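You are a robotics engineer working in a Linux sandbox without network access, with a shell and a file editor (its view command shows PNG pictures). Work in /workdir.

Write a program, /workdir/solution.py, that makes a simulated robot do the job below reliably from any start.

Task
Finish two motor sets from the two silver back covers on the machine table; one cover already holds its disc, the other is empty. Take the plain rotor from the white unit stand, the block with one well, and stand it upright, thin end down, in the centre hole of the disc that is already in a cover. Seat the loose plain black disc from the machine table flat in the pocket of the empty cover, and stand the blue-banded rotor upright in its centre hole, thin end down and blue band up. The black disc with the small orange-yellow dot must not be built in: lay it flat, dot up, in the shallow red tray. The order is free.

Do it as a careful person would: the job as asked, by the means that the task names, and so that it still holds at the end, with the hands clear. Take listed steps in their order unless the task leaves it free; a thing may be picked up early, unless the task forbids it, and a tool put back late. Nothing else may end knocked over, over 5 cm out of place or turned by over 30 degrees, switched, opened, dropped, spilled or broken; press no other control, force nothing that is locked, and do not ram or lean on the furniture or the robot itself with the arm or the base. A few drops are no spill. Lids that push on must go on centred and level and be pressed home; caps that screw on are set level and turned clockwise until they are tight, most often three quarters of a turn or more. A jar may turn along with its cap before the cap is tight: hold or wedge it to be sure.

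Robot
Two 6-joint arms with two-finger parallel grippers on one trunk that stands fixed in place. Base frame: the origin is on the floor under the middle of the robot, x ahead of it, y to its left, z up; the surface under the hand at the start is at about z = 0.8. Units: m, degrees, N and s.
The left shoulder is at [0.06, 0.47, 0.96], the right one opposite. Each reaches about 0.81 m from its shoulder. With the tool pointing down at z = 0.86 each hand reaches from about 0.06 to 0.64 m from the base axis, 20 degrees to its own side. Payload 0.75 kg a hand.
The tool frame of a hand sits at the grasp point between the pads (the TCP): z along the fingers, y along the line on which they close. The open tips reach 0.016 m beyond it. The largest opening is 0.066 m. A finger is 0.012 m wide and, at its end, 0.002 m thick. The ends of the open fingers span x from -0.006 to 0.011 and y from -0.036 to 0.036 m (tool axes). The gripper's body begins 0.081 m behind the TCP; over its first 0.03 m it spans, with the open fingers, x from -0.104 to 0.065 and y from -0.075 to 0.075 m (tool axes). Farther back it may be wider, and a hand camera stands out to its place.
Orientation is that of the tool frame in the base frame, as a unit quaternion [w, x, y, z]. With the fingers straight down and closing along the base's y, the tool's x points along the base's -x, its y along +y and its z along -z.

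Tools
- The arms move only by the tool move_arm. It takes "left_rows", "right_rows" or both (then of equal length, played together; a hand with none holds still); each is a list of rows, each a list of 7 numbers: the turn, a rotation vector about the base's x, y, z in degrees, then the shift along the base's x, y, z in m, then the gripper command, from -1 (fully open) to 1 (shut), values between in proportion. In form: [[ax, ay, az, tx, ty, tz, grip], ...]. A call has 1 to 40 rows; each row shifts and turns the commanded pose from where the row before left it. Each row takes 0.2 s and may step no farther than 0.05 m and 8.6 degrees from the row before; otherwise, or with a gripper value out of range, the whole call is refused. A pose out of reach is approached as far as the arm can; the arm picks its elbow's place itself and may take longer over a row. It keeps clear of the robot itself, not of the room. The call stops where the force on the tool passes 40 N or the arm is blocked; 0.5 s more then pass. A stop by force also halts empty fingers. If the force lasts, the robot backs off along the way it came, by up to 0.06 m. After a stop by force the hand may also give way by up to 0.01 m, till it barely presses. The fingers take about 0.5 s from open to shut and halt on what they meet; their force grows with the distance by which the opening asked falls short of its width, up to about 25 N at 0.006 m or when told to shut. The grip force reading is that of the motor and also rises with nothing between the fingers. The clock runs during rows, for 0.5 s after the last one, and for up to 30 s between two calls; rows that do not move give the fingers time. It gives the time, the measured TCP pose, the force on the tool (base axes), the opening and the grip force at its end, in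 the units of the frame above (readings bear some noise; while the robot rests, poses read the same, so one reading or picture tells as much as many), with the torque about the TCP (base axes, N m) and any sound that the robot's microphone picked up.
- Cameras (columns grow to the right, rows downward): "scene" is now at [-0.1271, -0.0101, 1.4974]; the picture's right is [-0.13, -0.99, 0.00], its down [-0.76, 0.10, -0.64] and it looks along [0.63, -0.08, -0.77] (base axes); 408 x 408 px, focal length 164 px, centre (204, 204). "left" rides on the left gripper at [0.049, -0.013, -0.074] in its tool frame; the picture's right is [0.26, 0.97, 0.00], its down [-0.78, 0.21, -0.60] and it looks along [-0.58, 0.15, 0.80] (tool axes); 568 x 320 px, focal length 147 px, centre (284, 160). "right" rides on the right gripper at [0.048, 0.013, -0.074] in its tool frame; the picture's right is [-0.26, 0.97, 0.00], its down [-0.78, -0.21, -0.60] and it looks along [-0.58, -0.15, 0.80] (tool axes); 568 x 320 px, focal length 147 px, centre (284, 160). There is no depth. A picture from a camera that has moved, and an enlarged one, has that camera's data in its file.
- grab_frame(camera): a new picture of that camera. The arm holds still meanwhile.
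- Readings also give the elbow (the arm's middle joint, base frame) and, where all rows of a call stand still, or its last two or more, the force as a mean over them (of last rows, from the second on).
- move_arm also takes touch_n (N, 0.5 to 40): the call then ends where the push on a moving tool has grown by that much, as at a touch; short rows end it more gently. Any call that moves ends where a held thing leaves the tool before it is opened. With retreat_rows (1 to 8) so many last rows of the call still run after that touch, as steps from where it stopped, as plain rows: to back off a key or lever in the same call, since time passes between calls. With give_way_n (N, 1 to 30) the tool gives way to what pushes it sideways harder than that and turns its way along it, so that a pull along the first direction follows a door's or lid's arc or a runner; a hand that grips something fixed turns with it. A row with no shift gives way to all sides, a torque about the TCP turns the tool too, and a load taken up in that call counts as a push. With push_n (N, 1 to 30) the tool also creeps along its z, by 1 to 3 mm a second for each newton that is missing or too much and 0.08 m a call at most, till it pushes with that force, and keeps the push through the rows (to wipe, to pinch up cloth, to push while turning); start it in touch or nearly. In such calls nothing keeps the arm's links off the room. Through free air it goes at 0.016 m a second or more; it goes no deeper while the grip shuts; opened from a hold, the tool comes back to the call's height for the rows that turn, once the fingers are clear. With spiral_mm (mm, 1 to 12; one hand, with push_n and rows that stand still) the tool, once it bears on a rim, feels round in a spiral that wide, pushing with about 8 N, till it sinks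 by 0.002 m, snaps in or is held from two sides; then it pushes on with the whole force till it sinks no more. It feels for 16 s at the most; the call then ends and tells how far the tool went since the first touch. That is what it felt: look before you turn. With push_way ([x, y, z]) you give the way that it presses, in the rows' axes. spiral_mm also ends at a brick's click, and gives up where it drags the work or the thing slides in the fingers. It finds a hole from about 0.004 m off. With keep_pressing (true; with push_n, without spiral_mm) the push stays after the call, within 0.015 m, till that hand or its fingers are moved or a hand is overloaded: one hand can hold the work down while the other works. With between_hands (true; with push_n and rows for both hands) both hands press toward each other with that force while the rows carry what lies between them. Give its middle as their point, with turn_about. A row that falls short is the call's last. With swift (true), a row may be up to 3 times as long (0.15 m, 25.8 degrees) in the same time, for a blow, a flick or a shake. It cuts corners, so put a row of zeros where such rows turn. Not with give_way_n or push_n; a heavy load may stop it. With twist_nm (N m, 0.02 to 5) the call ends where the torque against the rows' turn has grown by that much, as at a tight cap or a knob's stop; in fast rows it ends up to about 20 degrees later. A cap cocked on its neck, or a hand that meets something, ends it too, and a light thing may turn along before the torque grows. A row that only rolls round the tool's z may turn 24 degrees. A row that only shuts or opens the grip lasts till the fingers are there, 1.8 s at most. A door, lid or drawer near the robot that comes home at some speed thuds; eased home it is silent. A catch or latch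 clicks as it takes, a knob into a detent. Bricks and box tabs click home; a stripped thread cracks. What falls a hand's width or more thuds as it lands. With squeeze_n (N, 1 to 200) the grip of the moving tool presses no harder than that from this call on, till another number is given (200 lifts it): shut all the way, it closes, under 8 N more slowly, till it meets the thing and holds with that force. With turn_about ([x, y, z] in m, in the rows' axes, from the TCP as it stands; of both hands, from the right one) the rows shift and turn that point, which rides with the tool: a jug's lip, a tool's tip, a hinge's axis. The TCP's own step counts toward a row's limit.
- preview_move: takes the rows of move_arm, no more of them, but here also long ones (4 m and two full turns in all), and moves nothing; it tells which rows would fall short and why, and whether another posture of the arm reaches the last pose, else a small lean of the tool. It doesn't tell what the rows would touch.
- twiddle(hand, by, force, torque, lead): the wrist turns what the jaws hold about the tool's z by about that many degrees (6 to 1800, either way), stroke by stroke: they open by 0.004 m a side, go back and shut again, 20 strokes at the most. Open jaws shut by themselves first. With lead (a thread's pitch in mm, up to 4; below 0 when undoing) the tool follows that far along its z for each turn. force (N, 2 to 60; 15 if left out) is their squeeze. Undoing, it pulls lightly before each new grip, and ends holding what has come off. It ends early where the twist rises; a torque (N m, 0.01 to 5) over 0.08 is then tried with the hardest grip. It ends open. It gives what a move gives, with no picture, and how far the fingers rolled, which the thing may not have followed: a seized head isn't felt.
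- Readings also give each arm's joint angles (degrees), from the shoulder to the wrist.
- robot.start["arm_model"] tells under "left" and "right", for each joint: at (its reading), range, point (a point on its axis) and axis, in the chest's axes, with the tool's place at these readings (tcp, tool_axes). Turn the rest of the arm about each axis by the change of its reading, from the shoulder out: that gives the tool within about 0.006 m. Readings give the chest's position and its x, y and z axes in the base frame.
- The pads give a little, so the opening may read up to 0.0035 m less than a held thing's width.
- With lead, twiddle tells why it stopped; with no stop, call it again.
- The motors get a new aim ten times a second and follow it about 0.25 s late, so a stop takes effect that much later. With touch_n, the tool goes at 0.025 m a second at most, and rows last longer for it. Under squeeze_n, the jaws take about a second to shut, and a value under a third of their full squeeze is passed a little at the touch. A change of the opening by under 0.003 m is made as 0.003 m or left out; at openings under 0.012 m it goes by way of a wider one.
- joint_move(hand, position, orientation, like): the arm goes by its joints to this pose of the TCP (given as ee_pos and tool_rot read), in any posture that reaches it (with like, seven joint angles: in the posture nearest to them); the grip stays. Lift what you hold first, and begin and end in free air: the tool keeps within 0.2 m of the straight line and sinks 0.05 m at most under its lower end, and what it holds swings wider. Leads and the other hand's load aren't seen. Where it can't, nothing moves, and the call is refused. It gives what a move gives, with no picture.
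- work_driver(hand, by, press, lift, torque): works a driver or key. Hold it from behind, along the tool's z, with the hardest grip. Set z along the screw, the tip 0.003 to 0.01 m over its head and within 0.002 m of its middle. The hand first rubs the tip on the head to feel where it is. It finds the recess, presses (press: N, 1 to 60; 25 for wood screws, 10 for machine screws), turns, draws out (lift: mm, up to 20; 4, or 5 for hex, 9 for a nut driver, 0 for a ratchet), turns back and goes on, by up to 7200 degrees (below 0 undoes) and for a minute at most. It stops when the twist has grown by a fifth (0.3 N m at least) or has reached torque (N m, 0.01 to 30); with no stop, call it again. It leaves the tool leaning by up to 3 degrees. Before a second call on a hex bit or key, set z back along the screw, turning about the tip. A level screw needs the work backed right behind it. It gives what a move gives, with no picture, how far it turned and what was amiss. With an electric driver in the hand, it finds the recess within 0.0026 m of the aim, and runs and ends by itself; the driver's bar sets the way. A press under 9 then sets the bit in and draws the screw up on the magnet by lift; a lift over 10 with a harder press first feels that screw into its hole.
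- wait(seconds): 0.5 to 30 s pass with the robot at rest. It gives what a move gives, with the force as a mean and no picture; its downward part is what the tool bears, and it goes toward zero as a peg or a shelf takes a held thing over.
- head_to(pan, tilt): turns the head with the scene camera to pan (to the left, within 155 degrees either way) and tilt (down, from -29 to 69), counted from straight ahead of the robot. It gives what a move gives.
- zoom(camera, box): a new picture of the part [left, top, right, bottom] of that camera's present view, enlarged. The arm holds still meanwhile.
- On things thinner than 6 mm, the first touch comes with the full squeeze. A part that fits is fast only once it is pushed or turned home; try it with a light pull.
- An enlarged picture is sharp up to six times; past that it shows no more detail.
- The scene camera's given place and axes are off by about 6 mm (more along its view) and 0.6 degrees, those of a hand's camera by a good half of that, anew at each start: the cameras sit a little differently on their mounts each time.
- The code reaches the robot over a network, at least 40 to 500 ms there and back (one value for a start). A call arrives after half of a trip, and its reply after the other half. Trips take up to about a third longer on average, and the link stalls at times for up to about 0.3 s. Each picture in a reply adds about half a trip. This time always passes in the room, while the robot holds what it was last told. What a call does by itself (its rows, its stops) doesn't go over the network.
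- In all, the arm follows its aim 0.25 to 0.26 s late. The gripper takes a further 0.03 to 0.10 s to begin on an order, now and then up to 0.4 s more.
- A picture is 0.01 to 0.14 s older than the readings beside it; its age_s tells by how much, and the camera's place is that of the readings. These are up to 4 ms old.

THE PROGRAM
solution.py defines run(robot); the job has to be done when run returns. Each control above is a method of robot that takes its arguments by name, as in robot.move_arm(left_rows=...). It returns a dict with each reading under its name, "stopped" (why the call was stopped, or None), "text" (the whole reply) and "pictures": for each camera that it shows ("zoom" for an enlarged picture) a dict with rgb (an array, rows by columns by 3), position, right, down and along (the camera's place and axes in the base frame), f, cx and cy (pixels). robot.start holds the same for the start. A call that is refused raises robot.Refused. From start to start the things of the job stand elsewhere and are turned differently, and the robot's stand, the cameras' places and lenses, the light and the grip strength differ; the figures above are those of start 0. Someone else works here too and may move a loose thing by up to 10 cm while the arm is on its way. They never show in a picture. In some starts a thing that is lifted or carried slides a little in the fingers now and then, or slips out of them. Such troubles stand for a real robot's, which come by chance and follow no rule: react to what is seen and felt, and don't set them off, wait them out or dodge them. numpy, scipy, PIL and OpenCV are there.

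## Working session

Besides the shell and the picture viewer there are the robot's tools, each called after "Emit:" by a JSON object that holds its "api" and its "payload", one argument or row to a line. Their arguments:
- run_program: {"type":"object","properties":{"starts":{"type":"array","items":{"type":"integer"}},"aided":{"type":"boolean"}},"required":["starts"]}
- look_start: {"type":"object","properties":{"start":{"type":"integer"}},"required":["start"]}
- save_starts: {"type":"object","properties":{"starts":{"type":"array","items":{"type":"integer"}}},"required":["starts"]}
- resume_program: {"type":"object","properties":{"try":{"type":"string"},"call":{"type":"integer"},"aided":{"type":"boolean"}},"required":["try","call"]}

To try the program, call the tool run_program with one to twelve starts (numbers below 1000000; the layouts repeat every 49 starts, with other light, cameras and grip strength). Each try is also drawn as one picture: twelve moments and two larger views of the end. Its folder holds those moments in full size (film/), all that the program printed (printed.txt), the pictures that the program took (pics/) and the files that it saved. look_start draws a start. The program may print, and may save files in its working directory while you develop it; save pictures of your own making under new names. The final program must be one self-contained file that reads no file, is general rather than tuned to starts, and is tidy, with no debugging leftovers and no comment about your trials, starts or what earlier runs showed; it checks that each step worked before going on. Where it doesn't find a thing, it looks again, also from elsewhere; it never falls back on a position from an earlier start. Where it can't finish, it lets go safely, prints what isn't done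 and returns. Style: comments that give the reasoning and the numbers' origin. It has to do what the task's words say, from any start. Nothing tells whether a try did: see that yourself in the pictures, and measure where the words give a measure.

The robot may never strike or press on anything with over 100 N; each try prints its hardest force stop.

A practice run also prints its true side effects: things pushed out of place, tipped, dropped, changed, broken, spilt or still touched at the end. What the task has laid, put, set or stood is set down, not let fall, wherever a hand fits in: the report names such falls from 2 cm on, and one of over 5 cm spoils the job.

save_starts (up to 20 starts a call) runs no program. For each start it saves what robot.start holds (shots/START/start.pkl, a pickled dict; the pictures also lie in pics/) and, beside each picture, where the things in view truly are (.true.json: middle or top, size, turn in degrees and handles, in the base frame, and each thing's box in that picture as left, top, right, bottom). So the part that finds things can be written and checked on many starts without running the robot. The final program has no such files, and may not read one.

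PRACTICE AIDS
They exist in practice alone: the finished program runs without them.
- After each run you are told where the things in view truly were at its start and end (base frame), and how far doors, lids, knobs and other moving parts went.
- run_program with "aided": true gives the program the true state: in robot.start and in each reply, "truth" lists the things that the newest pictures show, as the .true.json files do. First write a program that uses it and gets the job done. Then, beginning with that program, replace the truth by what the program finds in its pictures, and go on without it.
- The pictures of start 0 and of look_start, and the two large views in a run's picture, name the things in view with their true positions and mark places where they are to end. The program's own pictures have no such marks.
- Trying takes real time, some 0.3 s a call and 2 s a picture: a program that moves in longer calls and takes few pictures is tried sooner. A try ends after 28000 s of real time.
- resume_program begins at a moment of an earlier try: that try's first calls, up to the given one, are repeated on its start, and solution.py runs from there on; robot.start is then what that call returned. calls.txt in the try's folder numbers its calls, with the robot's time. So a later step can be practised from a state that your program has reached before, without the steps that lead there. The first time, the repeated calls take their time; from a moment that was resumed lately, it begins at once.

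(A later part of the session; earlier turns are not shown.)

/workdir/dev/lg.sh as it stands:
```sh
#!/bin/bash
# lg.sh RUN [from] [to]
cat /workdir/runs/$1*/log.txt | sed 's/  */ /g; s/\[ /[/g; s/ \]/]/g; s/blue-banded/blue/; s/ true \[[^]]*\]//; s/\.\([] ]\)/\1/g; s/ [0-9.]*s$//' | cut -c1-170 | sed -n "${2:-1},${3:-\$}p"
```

```bash
cd /workdir/dev; ./lg.sh 018 12
```

```text
 8.7 c12 fingers right True sup 1.00 [-5.3 1.2 1.9 0 0.1 0]
 8.7 c13 fingers left True sup 1.00 [-3.4 -0.5 -3.6 -0 0.1 -0.1]
 8.7 c13 PRINT plain rotor 7.61361052895103 left
 8.7 c13 TAKE plain rotor left lean 50
 32.7 c14 jaws 54 -> 54.0
 39.9 c15 travel left to [403.5 33.8 971.2] miss [-0.3 2.3 -0.5 0.6 -0.3 0.4] q [64.2 22.1 90.8 -56.1 46.3 83.5] zero [0 0 0 0 0 0]
 39.9 c16 v001 left plain rotor ok f180 sup 0.74 n 90 sur 1.2 err [5 -2.7 -0.1] tilt 0.1/0
 39.9 c17 v002 left stand ok f472 sup 1.00 n 56 sur 1.9 err [3.3 -4.5 0.2] tilt 0.1/0
 39.9 c18 v003 left built-in disc ok f177 sup 0.59 n 32 sur 0.9 err [2.7 -5.1 0.5] tilt 0.0/0
 44.4 c19 line miss [-1.4 0.1 2.6 -0.1 -0.2] F [-2 7 -3] over -3.3
 44.4 c20 v004 left plain rotor ok f216 sup 0.76 n 76 sur 0.4 err [5 -5.7 -0.4] tilt 0.1/0
 48.6 c21 line miss [1.1 -1.5 -1.3 -0.3 0.1] F [4 -8 -1] over -2.6
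 48.6 c22 v005 left plain rotor ok f147 sup 0.78 n 62 sur 1.0 err [4.9 -5.3 -0.4] tilt 0.1/0
 51.1 c23 jaws 0 -> 39.2
 51.1 c24 v006 left plain rotor HELD ok f183 sup 0.78 n 43 sur 0.7 err [5.1 -5.5 -0.7] tilt 1.7/0
 51.1 c24 taken; grip error [0.2 -0.2 1.1 0.2 -1.8 -0]
 51.1 c24 SET plain rotor
 55.9 c25 line miss [0.9 -0.5 0.8 0.1 0.1] F [4 -10 -11] over 1.4
 55.9 c26 v007 left plain rotor HELD ok f161 sup 0.77 n 75 sur 0.8 err [5.2 -3.9 -0.6] tilt 0.9/0
 60.2 c27 relieved q [59.7 37.2 77 -49.1 88.1 75.3] over -0.3 limit 10.7
 63.9 c28 travel left to [417 173.5 919.8] miss [0.6 0.8 4.3 0.2 0.5 0.3] q [59.1 31.8 84.3 -51.9 85 117.8] zero [-0.7 0 0.2 3 -1.3 0.2]
 63.9 c29 v008 left plain rotor HELD ok f161 sup 0.58 n 57 sur 0.4 err [5.1 -2 0.3] tilt 0.8/1
 63.9 c30 v009 left plain rotor HELD ok f294 sup 0.77 n 49 sur 0.6 err [5 -2.1 0.4] tilt 0.8/1
 63.9 c30 v010 left built-in disc ok f294 sup 0.59 n 22 sur 1.2 err [4.2 -5 0.6] tilt 0.0/0
 63.9 c31 v011 left plain rotor HELD ok f567 sup 0.75 n 30 sur 0.3 err [5.9 -3.3 -1.5] tilt 1.0/1
 63.9 c31 v012 left filled cover ok f567 sup 0.87 n 26 sur 0.9 err [4.7 -5.1 -0.1] tilt 0.0/0
 67.6 c32 line miss [-1.8 0.6 0.7 0.3 0.6] F [-3 5 -10] over -0.7
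 67.6 c33 v013 left plain rotor HELD ok f161 sup 0.60 n 59 sur 0.7 err [6.2 -3.4 -1.2] tilt 1.0/1
 67.6 c34 v014 left plain rotor HELD ok f287 sup 0.73 n 46 sur 1.3 err [5.9 -2.7 -1.1] tilt 0.9/1
 67.6 c34 v015 left built-in disc ok f287 sup 0.64 n 29 sur 0.9 err [4.5 -6.1 0.7] tilt 0.0/0
 70.6 c35 edge miss [-0.2 0.4 0.1 -0.9 -0.2] F [-2 6 -12]
 72.2 c36 edge miss [0.8 -0.5 0.4 0 0.4] F [1 -4 -11]
 74.8 c37 line miss [0.7 0.2 2 0 -0.2] F [0 1 -11] over -0.5
 76.4 c38 jaws 54 -> 54.2
 80.0 c39 line miss [1.3 0.9 1.4 -0.2 -0.1] F [4 -11 0] over -3.4
 80.0 c40 v016 left plain rotor ok f240 sup 0.65 n 79 sur 0.6 err [4.5 -5.7 -0.8] tilt 0.3/0
 80.0 c40 PRINT done True
 80.0 c40 PRINT dotted disc 6.988616772788628 right
 90.9 c41 travel left to [330 440 1040] miss [1.5 -1.5 -2.9 0.7 -0.5 0.5] q [7.7 -16.4 111.6 -4.1 85.8 7.7] zero [-0.5 0.2 -0.1 3.3 -1.4 0]
 90.9 c41 TAKE dotted disc right lean 35
 92.5 c42 jaws 66 -> 66.0
 100.7 c43 travel right to [319.5 44.5 884] miss [-3.9 -0 6.6 0.7 -0.6 0.3] q [73.4 36.3 76 -37.9 53.2 77.6] zero [0 0 0 0 0 0]
 100.7 c44 v017 right dotted disc ok f147 sup 1.00 n 104 sur 1.4 err [3.2 -5.8 -0.1] tilt 0.0/0
 100.7 c45 v018 right stand ok f520 sup 0.98 n 57 sur 2.6 err [3.8 -5.9 -0] tilt 0.2/0
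 100.7 c46 v019 right empty cover ok f882 sup 0.82 n 76 sur 2.4 err [1.7 -6 0.1] tilt 0.1/0
 105.3 c47 line miss [-0.1 -0.9 -0.5 0 -0.2] F [-3 -12 -3] over -2.6
 105.3 c48 v020 right dotted disc ok f179 sup 1.00 n 104 sur 1.4 err [0.8 -5.3 0] tilt 0.1/0
 108.0 c49 line miss [0.8 0.9 2.2 0.2 -0.4] F [2 3 -2] over -2.5
 108.0 c50 v021 right dotted disc ok f174 sup 1.00 n 100 sur 0.8 err [0.7 -5 0] tilt 0.1/0
 110.2 c51 edge miss [0.9 0.6 2.4 0.3 -0.4] F [4 13 -1]
 111.8 c52 edge miss [-0.8 0.2 -0.1 0.3 0.6] F [4 16 -3]
 113.4 c53 jaws 0 -> 59.4
 113.4 c54 v022 right dotted disc HELD ok f477 sup 0.98 n 89 sur 0.6 err [1.4 -5.3 -0.4] tilt 0.2/0
 113.4 c54 taken; grip error [-1 -0.1 0.3 0.7 0.2 0]
 113.4 c54 SET dotted disc
 117.7 c55 line miss [0.4 1 1.5 0 0.1] F [5 17 -4] over -1.8
 117.7 c56 v023 right dotted disc HELD ok f507 sup 0.93 n 85 sur 0.2 err [1.9 -5.2 0.1] tilt 0.2/0
 117.7 c56 relieved q [72.2 39.3 75 -35.1 50 76.2] over -1.8 limit 10.7
 126.9 c57 travel right to [715.7 -273.3 872.3] miss [0.1 -0.8 -0 0.5 0.3 0.6] q [16.1 53.5 45.7 2.7 45.7 1] zero [0.4 -0.1 1.3 -2 -0.5 -0.1]
 126.9 c58 v024 right dotted disc HELD FAIL f508 sup 0.97 n 88 sur 0.1 err [-2.5 -3.1 -7.2] tilt 0.6/2
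 126.9 c59 v025 right dotted disc HELD ok f258 sup 0.99 n 90 sur 0.1 err [-2.8 -3.1 -7] tilt 0.8/2
 126.9 c60 v026 right dotted disc HELD FAIL f159 sup 0.97 n 87 sur 0.7 err [-2.8 -3.1 -7] tilt 0.8/2
 126.9 c60 v027 right tray ok f159 sup 0.66 n 25 sur 1.8 err [3.5 -6.9 -0.1] tilt 0.1/0
 131.3 c61 line miss [-2.9 1 -2.7 -0.2 0.1] F [-7 -2 -6] over -0.4
 131.3 c62 v028 right dotted disc HELD FAIL f506 sup 0.82 n 75 sur 0.1 err [-1.4 -3.6 -2.9] tilt 0.2/1
 131.3 c63 v029 right dotted disc HELD FAIL f256 sup 0.81 n 73 sur 0.1 err [-1.4 -3.6 -3.9] tilt 0.2/1
 131.3 c63 Traceback (most recent call last):
 File "solution.py", line 1632, in run
 try: _run(_Robot(robot))
 ~~~~^^^^^^^^^^^^^^^
 File "solution.py", line 1548, in run
 Job(robot).run()
 ~~~~~~~~~~~~~~^^
 File "solution.py", line 1543, in run
 self.set_down(arm, berth)
 ~~~~~~~~~~~~~^^^^^^^^^^^^
 File "solution.py", line 1603, in new
 r = old(self, *a, **k)
 File "solution.py", line 1485, in set_down
 look()
 ~~~~^^
 File "solution.py", line 1475, in look
 self.check_hold(arm)
 ~~~~~~~~~~~~~~~^^^^^
 File "solution.py", line 1447, in check_hold
 self.world.confirm(arm, thing)
 ~~~~~~~~~~~~~~~~~~^^^^^^^^^^^^
 File "solution.py", line 1095, in confirm
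 raise Trouble(f"the {self.eyes[arm].name} camera does not show the {thing.name} where it should be")
<run_path>.Trouble: the right camera does not show the dotted disc where it should be

 131.3 c63 END real 133 cpu 26
```

```bash
cd /workdir; ls; ls dev dev/parts runs; wc -l dev/parts/*.py dev/hooks.py; cat dev/build.sh dev/lg.sh
```

```text
__pycache__
dev
lay.py
pics
runs
shots
solution.py
start0
dev:
__pycache__
base.py
build.sh
cal.py
fing.py
fing2.py
hooks.py
lg.sh
lib.py
m1.py
m2.py
m3.py
mkx.py
mont.py
off.py
parts
plot.py
pnp.py
show.py
t10.py
t11.py
t12.py
t13.py
t14.py
t15.py
t16.py
t17.py
t6.py
t7.py
t8.py
t9.py
vis0.py
x_fric.py
x_lift.py

dev/parts:
10_geometry.py
20_pictures.py
30_shapes.py
40_belief.py
50_arm.py
60_world.py
70_plans.py
80_job.py

runs:
003_start0
004_start1
005_start20
005_start6
006_start6
007_start5
008_start3
008_start5
009_start1
010_start2
010_start9
011_start1
012_start1
013_start1
014_start1
015_start1
016_start1
017_start1
018_start1
  175 dev/parts/10_geometry.py
  122 dev/parts/20_pictures.py
  271 dev/parts/30_shapes.py
  145 dev/parts/40_belief.py
  195 dev/parts/50_arm.py
  273 dev/parts/60_world.py
  189 dev/parts/70_plans.py
  180 dev/parts/80_job.py
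   84 dev/hooks.py
 1634 total
#!/bin/bash
cd /workdir/dev; if [ "$1" = final ]; then cat parts/*.py > ../solution.py; else cat parts/*.py hooks.py $1 > ../solution.py; fi; python3 -m py_compile ../solution.py
#!/bin/bash
# lg.sh RUN [from] [to]
cat /workdir/runs/$1*/log.txt | sed 's/  */ /g; s/\[ /[/g; s/ \]/]/g; s/blue-banded/blue/; s/ true \[[^]]*\]//; s/\.\([] ]\)/\1/g; s/ [0-9.]*s$//' | cut -c1-170 | sed -n "${2:-1},${3:-\$}p"
```

```bash
cd /workdir/dev; cat parts/10_geometry.py parts/20_pictures.py parts/30_shapes.py
```

```text
import itertools

import cv2
import numpy as np
from scipy.spatial.transform import Rotation

MM = 0.001
DEG = np.pi / 180
UP = np.array([0.0, 0.0, 1.0])
TABLE_Z = 0.8           # as the task gives it; the filter refines it


class Trouble(Exception):
    """A step did not come out as it should; the text says what was seen."""


# ---------------------------------------------------------------- geometry

def rot(vector):
    """Rotation matrix of a rotation vector."""
    return cv2.Rodrigues(np.asarray(vector, float))[0]


def rotvec(matrix):
    """Rotation vector of a rotation matrix (the direct form is exact for small turns)."""
    cos = (np.trace(matrix) - 1) / 2
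    if cos < -0.9:
        return Rotation.from_matrix(matrix).as_rotvec()
    skew = (matrix - matrix.T)[[2, 0, 1], [1, 2, 0]] / 2
    sin = np.linalg.norm(skew)
    return skew * (np.arctan2(sin, cos) / sin if sin > 1e-9 else 1.0)


def unit(v):
    return np.asarray(v, float) / np.linalg.norm(v, axis=-1, keepdims=True)


def frame(place=(0, 0, 0), axes=None):
    pose = np.eye(4)
    pose[:3, 3] = place
    if axes is not None:
        pose[:3, :3] = axes
    return pose


def inverse(pose):
    return frame(-pose[:3, :3].T @ pose[:3, 3], pose[:3, :3].T)


def apply(pose, points):
    return np.asarray(points) @ pose[:3, :3].T + pose[:3, 3]


def nudged(pose, twist):
    """The pose shifted by twist[:3] and turned about its own origin by twist[3:]."""
    return frame(pose[:3, 3] + twist[:3], rot(twist[3:]) @ pose[:3, :3])


def shifted(pose, shift):
    return frame(pose[:3, 3] + shift, pose[:3, :3])


def upright_at(pose):
    """A frame with the base's axes at the origin of a pose, in that pose's coordinates."""
    return frame(axes=pose[:3, :3].T)


def twist_between(start, end):
    return np.r_[end[:3, 3] - start[:3, 3], rotvec(end[:3, :3] @ start[:3, :3].T)]


def spreads(shift_mm, turn_degrees):
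    """Spread of a twist: three shifts and three turns, each given once for all or singly."""
    return np.r_[np.ones(3) * shift_mm * MM, np.ones(3) * turn_degrees * DEG]


def attitude(heading, lean):
    """Tool axes with the fingers leaning from straight down toward a heading, the jaws level.

    With a positive lean the hand's camera is on the low side and looks under what is held.
    """
    return rot(heading * UP) @ rot([0, -lean, 0]) @ np.diag([-1.0, 1.0, -1.0])


def bearing(v):
    return np.arctan2(v[1], v[0])


def angle_about(axis, start, end):
    """The turn about an axis that brings one direction nearest to another."""
    return np.arctan2(np.linalg.det([axis, start, end]), start @ end - (axis @ start) * (axis @ end))


def tilt_of(pose):
    return np.arccos(np.clip(pose[2, 2], -1, 1))


def circle(count):
    """Level unit vectors all round."""
    angles = np.arange(count) * 2 * np.pi / count
    return np.stack([np.cos(angles), np.sin(angles), 0 * angles], 1)


class Chain:
    """One arm's kinematics in the base frame, from the model that the robot reports."""

    JOINTS = [0, 1, 3, 4, 5, 6]     # the third of the seven readings is a fixed joint

    def __init__(self, start, side):
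        model = start["arm_model"][side]
        chest = np.array(start["chest position"])
        self.at = np.radians(model["at"])[self.JOINTS]
        self.points = np.array(model["point"])[self.JOINTS] + chest
        self.axes = unit(np.array(model["axis"])[self.JOINTS])
        left, _, right = np.linalg.svd(np.array(model["tool_axes"]).T)
        self.tool = frame(np.array(model["tcp"]) + chest, left @ right)
        self.shoulder = self.points[1]
        self.range = np.radians(model["range"])[self.JOINTS]
        # Plans keep off the joint stops, off the stretched elbow (straight at 11 degrees) and
        # off the straight wrist, where the robot's own solver would flip the forearm.
        self.roomy = self.range + np.array([4, -4]) * DEG
        self.roomy[2, 0] = 24 * DEG
        self.roomy[3] = -140 * DEG, 140 * DEG
        self.roomy[4, 0] = 16 * DEG

    def forward(self, joints):
        """Tool pose, and the place and direction of each joint's axis."""
        turn, shift = np.eye(3), np.zeros(3)
        points, axes = np.empty((6, 3)), np.empty((6, 3))
        for i in range(6):
            points[i], axes[i] = turn @ self.points[i] + shift, turn @ self.axes[i]
            turn = turn @ rot(self.axes[i] * (joints[i] - self.at[i]))
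            shift = points[i] - turn @ self.points[i]
        return frame(shift, turn) @ self.tool, points, axes

    def pose(self, joints):
        return self.forward(joints)[0]

    def jacobian(self, joints):
        pose, points, axes = self.forward(joints)
        return pose, np.vstack([np.cross(axes, pose[:3, 3] - points).T, axes.T])

    def torques(self, joints, load):
        """Gravity's torque on each joint (N m): of the arm itself, and of a load (kg) at the TCP.

        The masses of upper arm, forearm and hand are those usual for an arm of this build.
        """
        pose, points, axes = self.forward(joints)
        shoulder, elbow, wrist = points[[1, 2, 4]]
        places = np.array([0.26 * shoulder + 0.74 * elbow, 0.37 * elbow + 0.63 * wrist,
                           (wrist + pose[:3, 3]) / 2, pose[:3, 3]])
        per_kg = (np.cross(places[:, None] - points, -9.81 * UP) * axes).sum(2)
        per_kg[0, 2:] = per_kg[1, 3:] = 0
        return np.array([0.79, 0.74, 0.7]) @ per_kg[:3], load * per_kg[3]

    def solve(self, goal):
        """Joint angles for a tool pose, elbow up and wrist bent forward; None if out of reach.

        The wrist's three axes meet in a point, so each joint in turn has one thing to aim.
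        """
        shoulder, elbow, wrist = self.points[[1, 2, 4]]
        target = apply(goal @ inverse(self.tool), wrist) - shoulder
        upper, fore = np.linalg.norm([elbow - shoulder, wrist - elbow], axis=1)
        cos_bend = (target @ target - upper ** 2 - fore ** 2) / (2 * upper * fore)
        if abs(cos_bend) > 1:
            return None
        joints = self.at.copy()
        joints[2] += np.arccos(cos_bend) - angle_about(self.axes[2], elbow - shoulder, wrist - elbow)
        for i, column in ((0, None), (1, None), (3, 2), (4, 2), (5, 0)):
            pose, points, axes = self.forward(joints)
            now, wanted = (points[4] - shoulder, target) if i < 2 else (pose[:3, column], goal[:3, column])
            joints[i] += angle_about(axes[i], now, wanted)
        return (joints + np.pi) % (2 * np.pi) - np.pi


# ---------------------------------------------------------------- pictures

# What an edge of an outline looks like. The first three have a sign: the named quantity grows
# along the edge's normal. Polished steel mirrors its surroundings, so its edges have none.
BRIGHTER, BLUER, REDDER, ANY_EDGE = range(4)

# Colours at the level of View, where the table is at about 150; wide enough for a colour cast.
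COLOURS = {
    "black": lambda r, g, b: r + g + b < 3 * 65,
    "bright": lambda r, g, b: r + g + b > 3 * 100,
    "red": lambda r, g, b: r > 1.35 * g + 5,
    "blue": lambda r, g, b: (b > 1.35 * r + 12) & (b > 1.08 * g),
    "yellow": lambda r, g, b: (r > 1.3 * b + 25) & (g > b + 15),
}


def sample(image, pixels):
    """Bilinear samples at an (n, m, 2) array of pixels."""
    pixels = pixels.astype(np.float32)
    return cv2.remap(image, pixels[..., 0], pixels[..., 1], cv2.INTER_LINEAR)


class View:
    """A picture with its camera's data."""

    def __init__(self, picture):
        self.rgb, self.f = picture["rgb"], picture["f"]
        self.centre = np.array([picture["cx"], picture["cy"]]) - 0.5    # as an array index
        self.size = np.array(self.rgb.shape[1::-1])
        left, _, right = np.linalg.svd(np.stack([picture[k] for k in ("right", "down", "along")], 1))
        self.read_pose = frame(picture["position"], left @ right)
        # Scaled to a fixed level, so that thresholds hold in any light.
        self.level = 150 / max(np.percentile(self.rgb[::4, ::4].mean(2), 80), 60)
        self.hidden = np.zeros(self.rgb.shape[:2], np.uint8)    # where the fingers are
        self._gradients, self._fields = {}, {}

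    def project(self, points):
        return self.centre + self.f * points[..., :2] / np.maximum(points[..., 2:], 1e-3)

    def pixel_rates(self, points, origin):
        """How the pixels of points move with a twist of their body about origin: (n, 2, 6)."""
        rates = np.zeros((len(points), 2, 3))
        rates[:, 0, 0] = rates[:, 1, 1] = 1
        rates[:, :, 2] = -points[:, :2] / points[:, 2:]
        rates *= (self.f / points[:, 2])[:, None, None]
        return np.concatenate([rates, np.cross((points - origin)[:, None], rates)], 2)

    def shows(self, pixels, border=3):
        inside = ((pixels > border) & (pixels < self.size - 1 - border)).all(-1)
        u, v = np.clip(np.rint(pixels), 0, self.size - 1).astype(int).T
        return inside & (self.hidden[v, u] == 0)

    def share(self, colour, points):
        """What share of the points that show has this colour; nan if hardly any show."""
        pixels = self.project(points)
        u, v = np.rint(pixels[self.shows(pixels)]).astype(int).T
        return COLOURS[colour](*(self.rgb[v, u] * self.level).T).mean() if len(u) > 5 else np.nan

    def gradients(self, blur):
        """Gradients (along u, along v) of brightness, blueness and redness."""
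        if blur not in self._gradients:
            rgb = (self.rgb * self.level).astype(np.float32)
            red, green, blue = cv2.split(cv2.GaussianBlur(rgb, (0, 0), blur))
            layers = cv2.merge([(red + green + blue) / 3, blue - red, red - green])
            self._gradients[blur] = [cv2.Sobel(layers, cv2.CV_32F, *way, scale=blur / 8)
                                     for way in ((1, 0), (0, 1))]
        return self._gradients[blur]

    def field(self, look, blur):
        """Edge directions as two layers, of length near 1 on clear edges and near 0 on grain."""
        if (look, blur) not in self._fields:
            du, dv = self.gradients(blur)
            if look == ANY_EDGE:    # the doubled angle takes the sign away
                size = (du ** 2 + dv ** 2).sum(2) + 3.0 ** 2
                layers = (du ** 2 - dv ** 2).sum(2) / size, 2 * (du * dv).sum(2) / size
            else:
                du, dv = du[..., look], dv[..., look]
                size = np.sqrt(du ** 2 + dv ** 2 + 5.0 ** 2)
                layers = du / size, dv / size
            self._fields[look, blur] = layers
        return self._fields[look, blur]

    def score_shifts(self, pixels, normals, looks, reach, blur, stride):
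        """How well an outline lies on edges (1: all of it) at each shift up to reach pixels."""
        steps = int(np.ceil(reach / stride))
        pad = steps * stride
        total = np.zeros((2 * steps + 1, 2 * steps + 1), np.float32)
        doubled = np.stack([normals[:, 0] ** 2 - normals[:, 1] ** 2, 2 * normals.prod(1)], 1)
        weights = np.where((looks == ANY_EDGE)[:, None], doubled, normals).astype(np.float32)
        centres = np.rint(pixels).astype(int)
        first = np.maximum(0, -((centres - pad) // stride))     # clip the window to the picture
        last = np.minimum(2 * steps, (self.size - 1 - centres + pad) // stride) + 1
        low, high = centres - pad + first * stride, centres - pad + (last - 1) * stride + 1
        for look, weight, a, b, c, d in itertools.compress(zip(looks, weights, first, last, low, high),
                                                           (last > first).all(1)):
            for layer, factor in zip(self.field(look, blur), weight):
                total[a[1]:b[1], a[0]:b[0]] += factor * layer[c[1]:d[1]:stride, c[0]:d[0]:stride]
        offsets = np.arange(-pad, pad + 1, stride)
        return total / len(pixels), np.stack(np.meshgrid(offsets, offsets), -1)

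    def find_edges(self, pixels, normals, looks, reach):
        """Distance along each normal to the best edge within reach, and whether there is one."""
        steps = np.arange(-reach, reach + 0.1, 0.5)
        line = pixels[:, None] + normals[:, None] * steps[:, None]
        du, dv = (sample(layers, line) for layers in self.gradients(1.0))
        nu, nv = normals[:, 0, None, None], normals[:, 1, None, None]
        across, along = du * nu + dv * nv, du * nv - dv * nu
        rows, layer, signless = np.arange(len(pixels)), np.minimum(looks, 2), looks == ANY_EDGE
        across, along = (np.where(signless[:, None], np.linalg.norm(g, axis=2), g[rows, :, layer])
                         for g in (across, along))
        middle = across[:, 1:-1]
        peak = ((middle >= across[:, :-2]) & (middle >= across[:, 2:]) & (middle > 3.5)
                & (np.abs(along[:, 1:-1]) < 0.4 * middle + 1))
        # Reflections inside steel are often stronger than its outline, so strength counts
        # little there and nearness decides.
        merit = np.where(signless[:, None], np.minimum(middle, 10), np.minimum(middle, 30))
        best = (peak * merit / (1 + (steps[1:-1] / reach) ** 2)).argmax(1)
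        a, b, c = (across[rows, best + k] for k in range(3))
        fraction = np.clip((a - c) / np.minimum(2 * (a - 2 * b + c), -1e-6), -0.5, 0.5)
        return steps[best + 1] + 0.5 * fraction, peak[rows, best]


# ---------------------------------------------------------------- shapes
# The parts' sizes were measured on enlarged pictures. An outline is a table with one row per
# edge point: place (3), tangent (3), direction in which the look grows (3), look (1).

def edge_rows(points, tangents, outward, look):
    rows = np.empty((len(points), 10))
    rows[:, :3], rows[:, 3:6], rows[:, 6:9], rows[:, 9] = points, tangents, outward, look
    return rows


def ring(radius, height, count, look, sign=1):
    outward = circle(count)
    tangents = outward[:, [1, 0, 2]] * [-1, 1, 0]
    return edge_rows(radius * outward + height * UP, tangents, sign * outward, look)


def segment(start, end, count, outward, look):
    points = start + (np.arange(count)[:, None] + 0.5) / count * (end - start)
    return edge_rows(points, unit(end - start), outward, look)


def prism_rim(corners, height, look):
    """Top rim of an upright prism, its corners given counterclockwise; a point every 7 mm."""
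    corners = np.c_[corners, np.full(len(corners), height)]
    return np.vstack([segment(a, b, round(np.linalg.norm(b - a) / (7 * MM)), unit(np.cross(b - a, UP)), look)
                      for a, b in zip(corners, np.roll(corners, -1, 0))])


def facing(rim, eye):
    """Which rows of an upright wall's rim lie on the side toward the eye."""
    return ((eye - rim[:, :3])[:, :2] * rim[:, 6:8]).sum(1) > 0


def wall_outline(rim, depth, eye):
    """Outline of an upright body from its top rim: the near side shows the foot instead."""
    rim = rim.copy()
    rim[facing(rim, eye), 2] -= depth
    return rim


def rectangle(half_x, half_y):
    return np.array([[half_x, half_y], [-half_x, half_y], [-half_x, -half_y], [half_x, -half_y]])


def patch(radii, height):
    """Points on level rings, where a colour is looked for."""
    return np.vstack([radius * MM * circle(60) + height * UP for radius in radii])


def behind(cylinders, points, eye):
    """Which points are hidden from the eye by coaxial cylinders (bottom, top, radius)."""
    ray = eye - points + 1e-9
    a, b = (ray[:, :2] ** 2).sum(1), (ray[:, :2] * points[:, :2]).sum(1)
    hidden = np.zeros(len(points), bool)
    for bottom, top, radius in cylinders:
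        slack = 0.2 * MM        # so that a body does not hide its own outline
        square = b ** 2 - a * ((points[:, :2] ** 2).sum(1) - (radius - slack) ** 2)
        root = np.sqrt(np.maximum(square, 0))
        ends = (np.array([[bottom + slack], [top - slack]]) - points[:, 2]) / ray[:, 2]
        enter = np.maximum(np.maximum((-b - root) / a, ends.min(0)), 0)
        hidden |= (square > 0) & (enter < np.minimum(np.minimum((root - b) / a, ends.max(0)), 1))
    return hidden


def gap_from(*beyond):
    """Distance from a body, given how far points lie beyond its bounds; negative inside."""
    beyond = np.column_stack(beyond)
    return np.linalg.norm(np.maximum(beyond, 0), axis=1) + np.minimum(beyond.max(1), 0)


class Shape:
    """cylinders hide what is behind them; colour is found at the points of spots; yaws is
    how many turns a search tries, spread over the angle after which the shape repeats."""

    cylinders, colour, spots, yaws = [], None, None, [0.0]

    @classmethod
    def bare(cls, rows, pose, screens=()):
        """The rows that a camera sees past the shape itself and past screens (pose, cylinders)."""
        eye = inverse(pose)[:3, 3]
        for into, cylinders in [(np.eye(4), cls.cylinders), *screens]:
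            rows = rows[~behind(cylinders, apply(into, rows[:, :3]), apply(into, eye))]
        return rows

    @classmethod
    def edges(cls, pose, screens=()):
        return cls.bare(cls.outline(inverse(pose)[:3, 3]), pose, screens)

    @classmethod
    def has_colour(cls, view, pose, screens=()):
        """False only if the colour should show and does not."""
        return not (cls.colour and view.share(cls.colour, apply(pose, cls.bare(cls.spots, pose, screens))) < 0.4)

    @classmethod
    def gap(cls, points):
        radii, z = np.hypot(points[:, 0], points[:, 1]), points[:, 2]
        return np.min([gap_from(radii - radius, np.maximum(bottom - z, z - top))
                       for bottom, top, radius in cls.cylinders], 0)

    @classmethod
    def surface(cls):
        """Points that stand for the shape when it is carried."""
        return np.vstack([radius * circle(12) + z * UP for *ends, radius in cls.cylinders for z in ends])


class Disc(Shape):
    """Black disc with a bright hub. Its origin is the middle of its top face."""

    RADIUS, THICKNESS, HUB, MASS = 29.5 * MM, 9 * MM, 9 * MM, 0.15
    cylinders = [(-THICKNESS, 0, RADIUS)]
    colour, spots = "black", patch(range(12, 28, 2), 0)
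    rim, hub = ring(RADIUS, 0, 64, BRIGHTER), ring(HUB, 0, 40, BRIGHTER, -1)
    resting = frame((0, 0, TABLE_Z + THICKNESS))

    @classmethod
    def outline(cls, eye):
        return np.vstack([wall_outline(cls.rim, cls.THICKNESS, eye), cls.hub])


class SeatedDisc(Disc):
    """In a pocket only the far rim stands out, against the pocket's wall."""

    @classmethod
    def outline(cls, eye):
        return np.vstack([cls.rim[cls.rim[:, 6:8] @ unit(eye[:2]) < -0.5], cls.hub])


class Cover(Shape):
    """Square cover with cut corners, a round boss and a pocket. Origin: the middle of its foot."""

    HALF, CORNER, PLATE, TOP = 40 * MM, 26.1 * MM, 20 * MM, 24 * MM
    FLOOR, POCKET, MOUTH = 13 * MM, 31.5 * MM, 32.7 * MM
    yaws, resting = np.arange(0, 90, 15) * DEG, frame((0, 0, TABLE_Z))
    rim = prism_rim([(HALF, CORNER), (CORNER, HALF), (-CORNER, HALF), (-HALF, CORNER), (-HALF, -CORNER),
                     (-CORNER, -HALF), (CORNER, -HALF), (HALF, -CORNER)], PLATE, ANY_EDGE)
    mouth = ring(MOUTH, TOP, 32, ANY_EDGE)
    seat = frame((0, 0, FLOOR + Disc.THICKNESS))

    @classmethod
    def outline(cls, eye):
        return np.vstack([wall_outline(cls.rim, cls.PLATE, eye), cls.mouth])

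    @classmethod
    def gap(cls, points):
        across = np.abs(points[:, :2])
        corner = (across.sum(1) - cls.HALF - cls.CORNER) / np.sqrt(2)
        return gap_from(np.maximum(across.max(1) - cls.HALF, corner), points[:, 2] - cls.TOP)


class EmptyCover(Cover):
    """The bearing on the pocket's floor is matt: hole, light ring, dark seal, light ring."""

    bearing = np.vstack([ring(radius * MM, Cover.FLOOR, 24, BRIGHTER, sign)
                         for radius, sign in ((6.8, 1), (9.2, -1), (11.9, 1))])

    @classmethod
    def outline(cls, eye):
        points = cls.bearing[:, :3]
        at_mouth = points + (eye - points) * (cls.TOP - cls.FLOOR) / (eye[2] - cls.FLOOR)
        return np.vstack([super().outline(eye), cls.bearing[np.hypot(*at_mouth[:, :2].T) < cls.POCKET]])


class Rotor(Shape):
    """Stepped steel shaft. Origin: the middle of its thick body; z points from the thin end."""

    FOOT, RADIUS, MASS = -67 * MM, 20 * MM, 0.65
    cylinders = (np.array([(0, 24, 6), (24, 30, 8.5), (30, 36, 12), (36, 98, 20), (98, 104, 11),
                           (104, 160, 9.5)]) * MM + [FOOT, FOOT, 0])
    yaws, resting = np.arange(0, 360, 7.5) * DEG, frame((0, 0, TABLE_Z + RADIUS), rot([0, np.pi / 2, 0]))
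    # The chamfered foot, two steps, the body's ends and its seam, the chamfered top.
    rims = np.vstack([ring(radius * MM, (height - 67) * MM, count, ANY_EDGE) for height, radius, count in (
        (0, 5, 16), (24, 8.5, 12), (30, 12, 12), (36, 20, 32), (67, 20, 24), (98, 20, 32), (160, 8.5, 12))])
    flank = np.vstack([segment(np.array([radius, 0, bottom + MM]), np.array([radius, 0, top - MM]), count, UP, 0)
                       for (bottom, top, radius), count in zip(cylinders, (12, 2, 2, 18, 1, 12))])

    @classmethod
    def outline(cls, eye):
        radii, heights = cls.flank[:, :1], cls.flank[:, 2:3]
        grazing = np.arccos(np.minimum(radii / np.hypot(eye[0], eye[1]), 1))
        rows = [cls.rims]
        for angles in (bearing(eye) - grazing, bearing(eye) + grazing):     # where the sight grazes it
            outward = np.c_[np.cos(angles), np.sin(angles), 0 * angles]
            rows.append(edge_rows(radii * outward + heights * UP, UP, outward, ANY_EDGE))
        return np.vstack(rows)


class BlueRotor(Rotor):
    BAND = Rotor.FOOT + 108 * MM, Rotor.FOOT + 118.5 * MM
    colour, spots = "blue", patch([9.6], np.mean(BAND) + MM)
    band = np.vstack([ring(9.6 * MM, height, 24, BLUER) for height in BAND])
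    band[:, 6:9] = np.repeat([UP, -UP], 24, 0)

    @classmethod
    def outline(cls, eye):
        return np.vstack([super().outline(eye), cls.band])


class Stand(Shape):
    """White block with the well in its middle. Origin: the middle of its foot."""

    HALF, TOP = 55 * MM, 68 * MM
    cylinders = [(0, TOP, HALF)]
    colour, spots = "bright", patch([35, 45], TOP)
    yaws, resting = np.arange(0, 90, 10) * DEG, frame((0, 0, TABLE_Z))
    rim = prism_rim(rectangle(HALF, HALF), TOP, ANY_EDGE)
    seat = frame((0, 0, TOP + 31 * MM))     # the rotor's body, 62 mm long, rests on the top

    @classmethod
    def outline(cls, eye):
        return np.vstack([wall_outline(cls.rim, cls.TOP, eye), cls.rim[facing(cls.rim, eye)]])

    @classmethod
    def gap(cls, points):
        return gap_from(np.abs(points[:, :2]) - cls.HALF, points[:, 2] - cls.TOP)


class Tray(Shape):
    """Shallow red tray. Origin: the middle of its foot."""

    HALF, TOP, FLOOR, WALL = np.array([78, 73]) * MM, 30 * MM, 3 * MM, 4 * MM
    colour, spots = "red", patch([20, 40, 60], 10 * MM)
    yaws, resting = np.arange(0, 180, 10) * DEG, frame((0, 0, TABLE_Z))
    rim = prism_rim(rectangle(*HALF), TOP, REDDER)
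    rim = rim[(np.abs(rim[:, :2]) < HALF - 10 * MM).any(1)]     # the corners are round

    @classmethod
    def outline(cls, eye):
        return wall_outline(cls.rim, cls.TOP, eye) * ([1] * 6 + [-1] * 3 + [1])

    @classmethod
    def gap(cls, points):
        beyond = gap_from(np.abs(points[:, :2]) - cls.HALF)
        return gap_from(np.maximum(beyond, -beyond - cls.WALL), points[:, 2] - cls.TOP)


class Gripper:
    """The hand in its tool frame; a finger's y counts outward from its pad."""

    TIP, TIP_X = 15.5 * MM, (-4 * MM, 6.4 * MM)
    # The three straight edges of a fingertip that the hand's camera sees, and their outsides.
    EDGES = np.array([[(6.44, 2.09, 15), (10.34, 10.77, -5), (1, 0, 0)],
                      [(5, 0, 15.42), (-2.5, 0, 15.5), (0, -0.5, 1)],
                      [(-3.96, 0.11, 14), (-11.4, 2.14, -6), (-1, -0.5, 0)]]) * MM
    TAPER = np.array([[(-4, 0, 15.5), (-4, 2, 15.5), (6.4, 2, 15.5), (6.4, 0, 15.5)],
                      [(-27, 4, -55), (-27, 30, -55), (20, 31, -55), (20, 4, -55)]]) * MM
    # With its bow and its slide, this is what a finger hides from the camera.
    HULL = np.vstack([*TAPER, np.array([(20, 41, -41), (22, 50, -66), (-27, 0, -80)]) * MM])
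    # Spheres of 12 mm that fill the body, the bracket behind it and the camera.
    BODY = np.array([(*point, 12) for point in itertools.chain(
        itertools.product((-23, 0, 23), range(-63, 64, 21), (-87, -105, -122)),
        itertools.product((-92, -70, -48), (-18, 0, 18), (-97, -122)),
        itertools.product((40, 54), (-15, 0, 15), (-78, -95)))]) * MM

    @staticmethod
    def on_both(points, opening):
        return [(points + [0, opening / 2, 0]) * [1, side, 1] for side in (1, -1)]

    @classmethod
    def outline(cls, opening):
        return np.vstack([segment(*(line + [0, opening / 2, 0]) * [1, side, 1], 10, outward * [1, side, 1], BRIGHTER)
                          for side in (1, -1) for line, outward in zip(cls.EDGES[:, :2], cls.EDGES[:, 2])])

    @classmethod
    def fingers(cls, opening):
        """Points along the fingers' edges."""
        shares = np.array([0, 0.06, 0.12, 0.2, 0.3, 0.4, 0.55, 0.7, 0.85, 1])[:, None, None]
        corners = cls.TAPER[0] + shares * (cls.TAPER[1] - cls.TAPER[0])
        points = np.concatenate([corners, (corners + np.roll(corners, 1, 1)) / 2]).reshape(-1, 3)
        return np.vstack(cls.on_both(points, opening))
```

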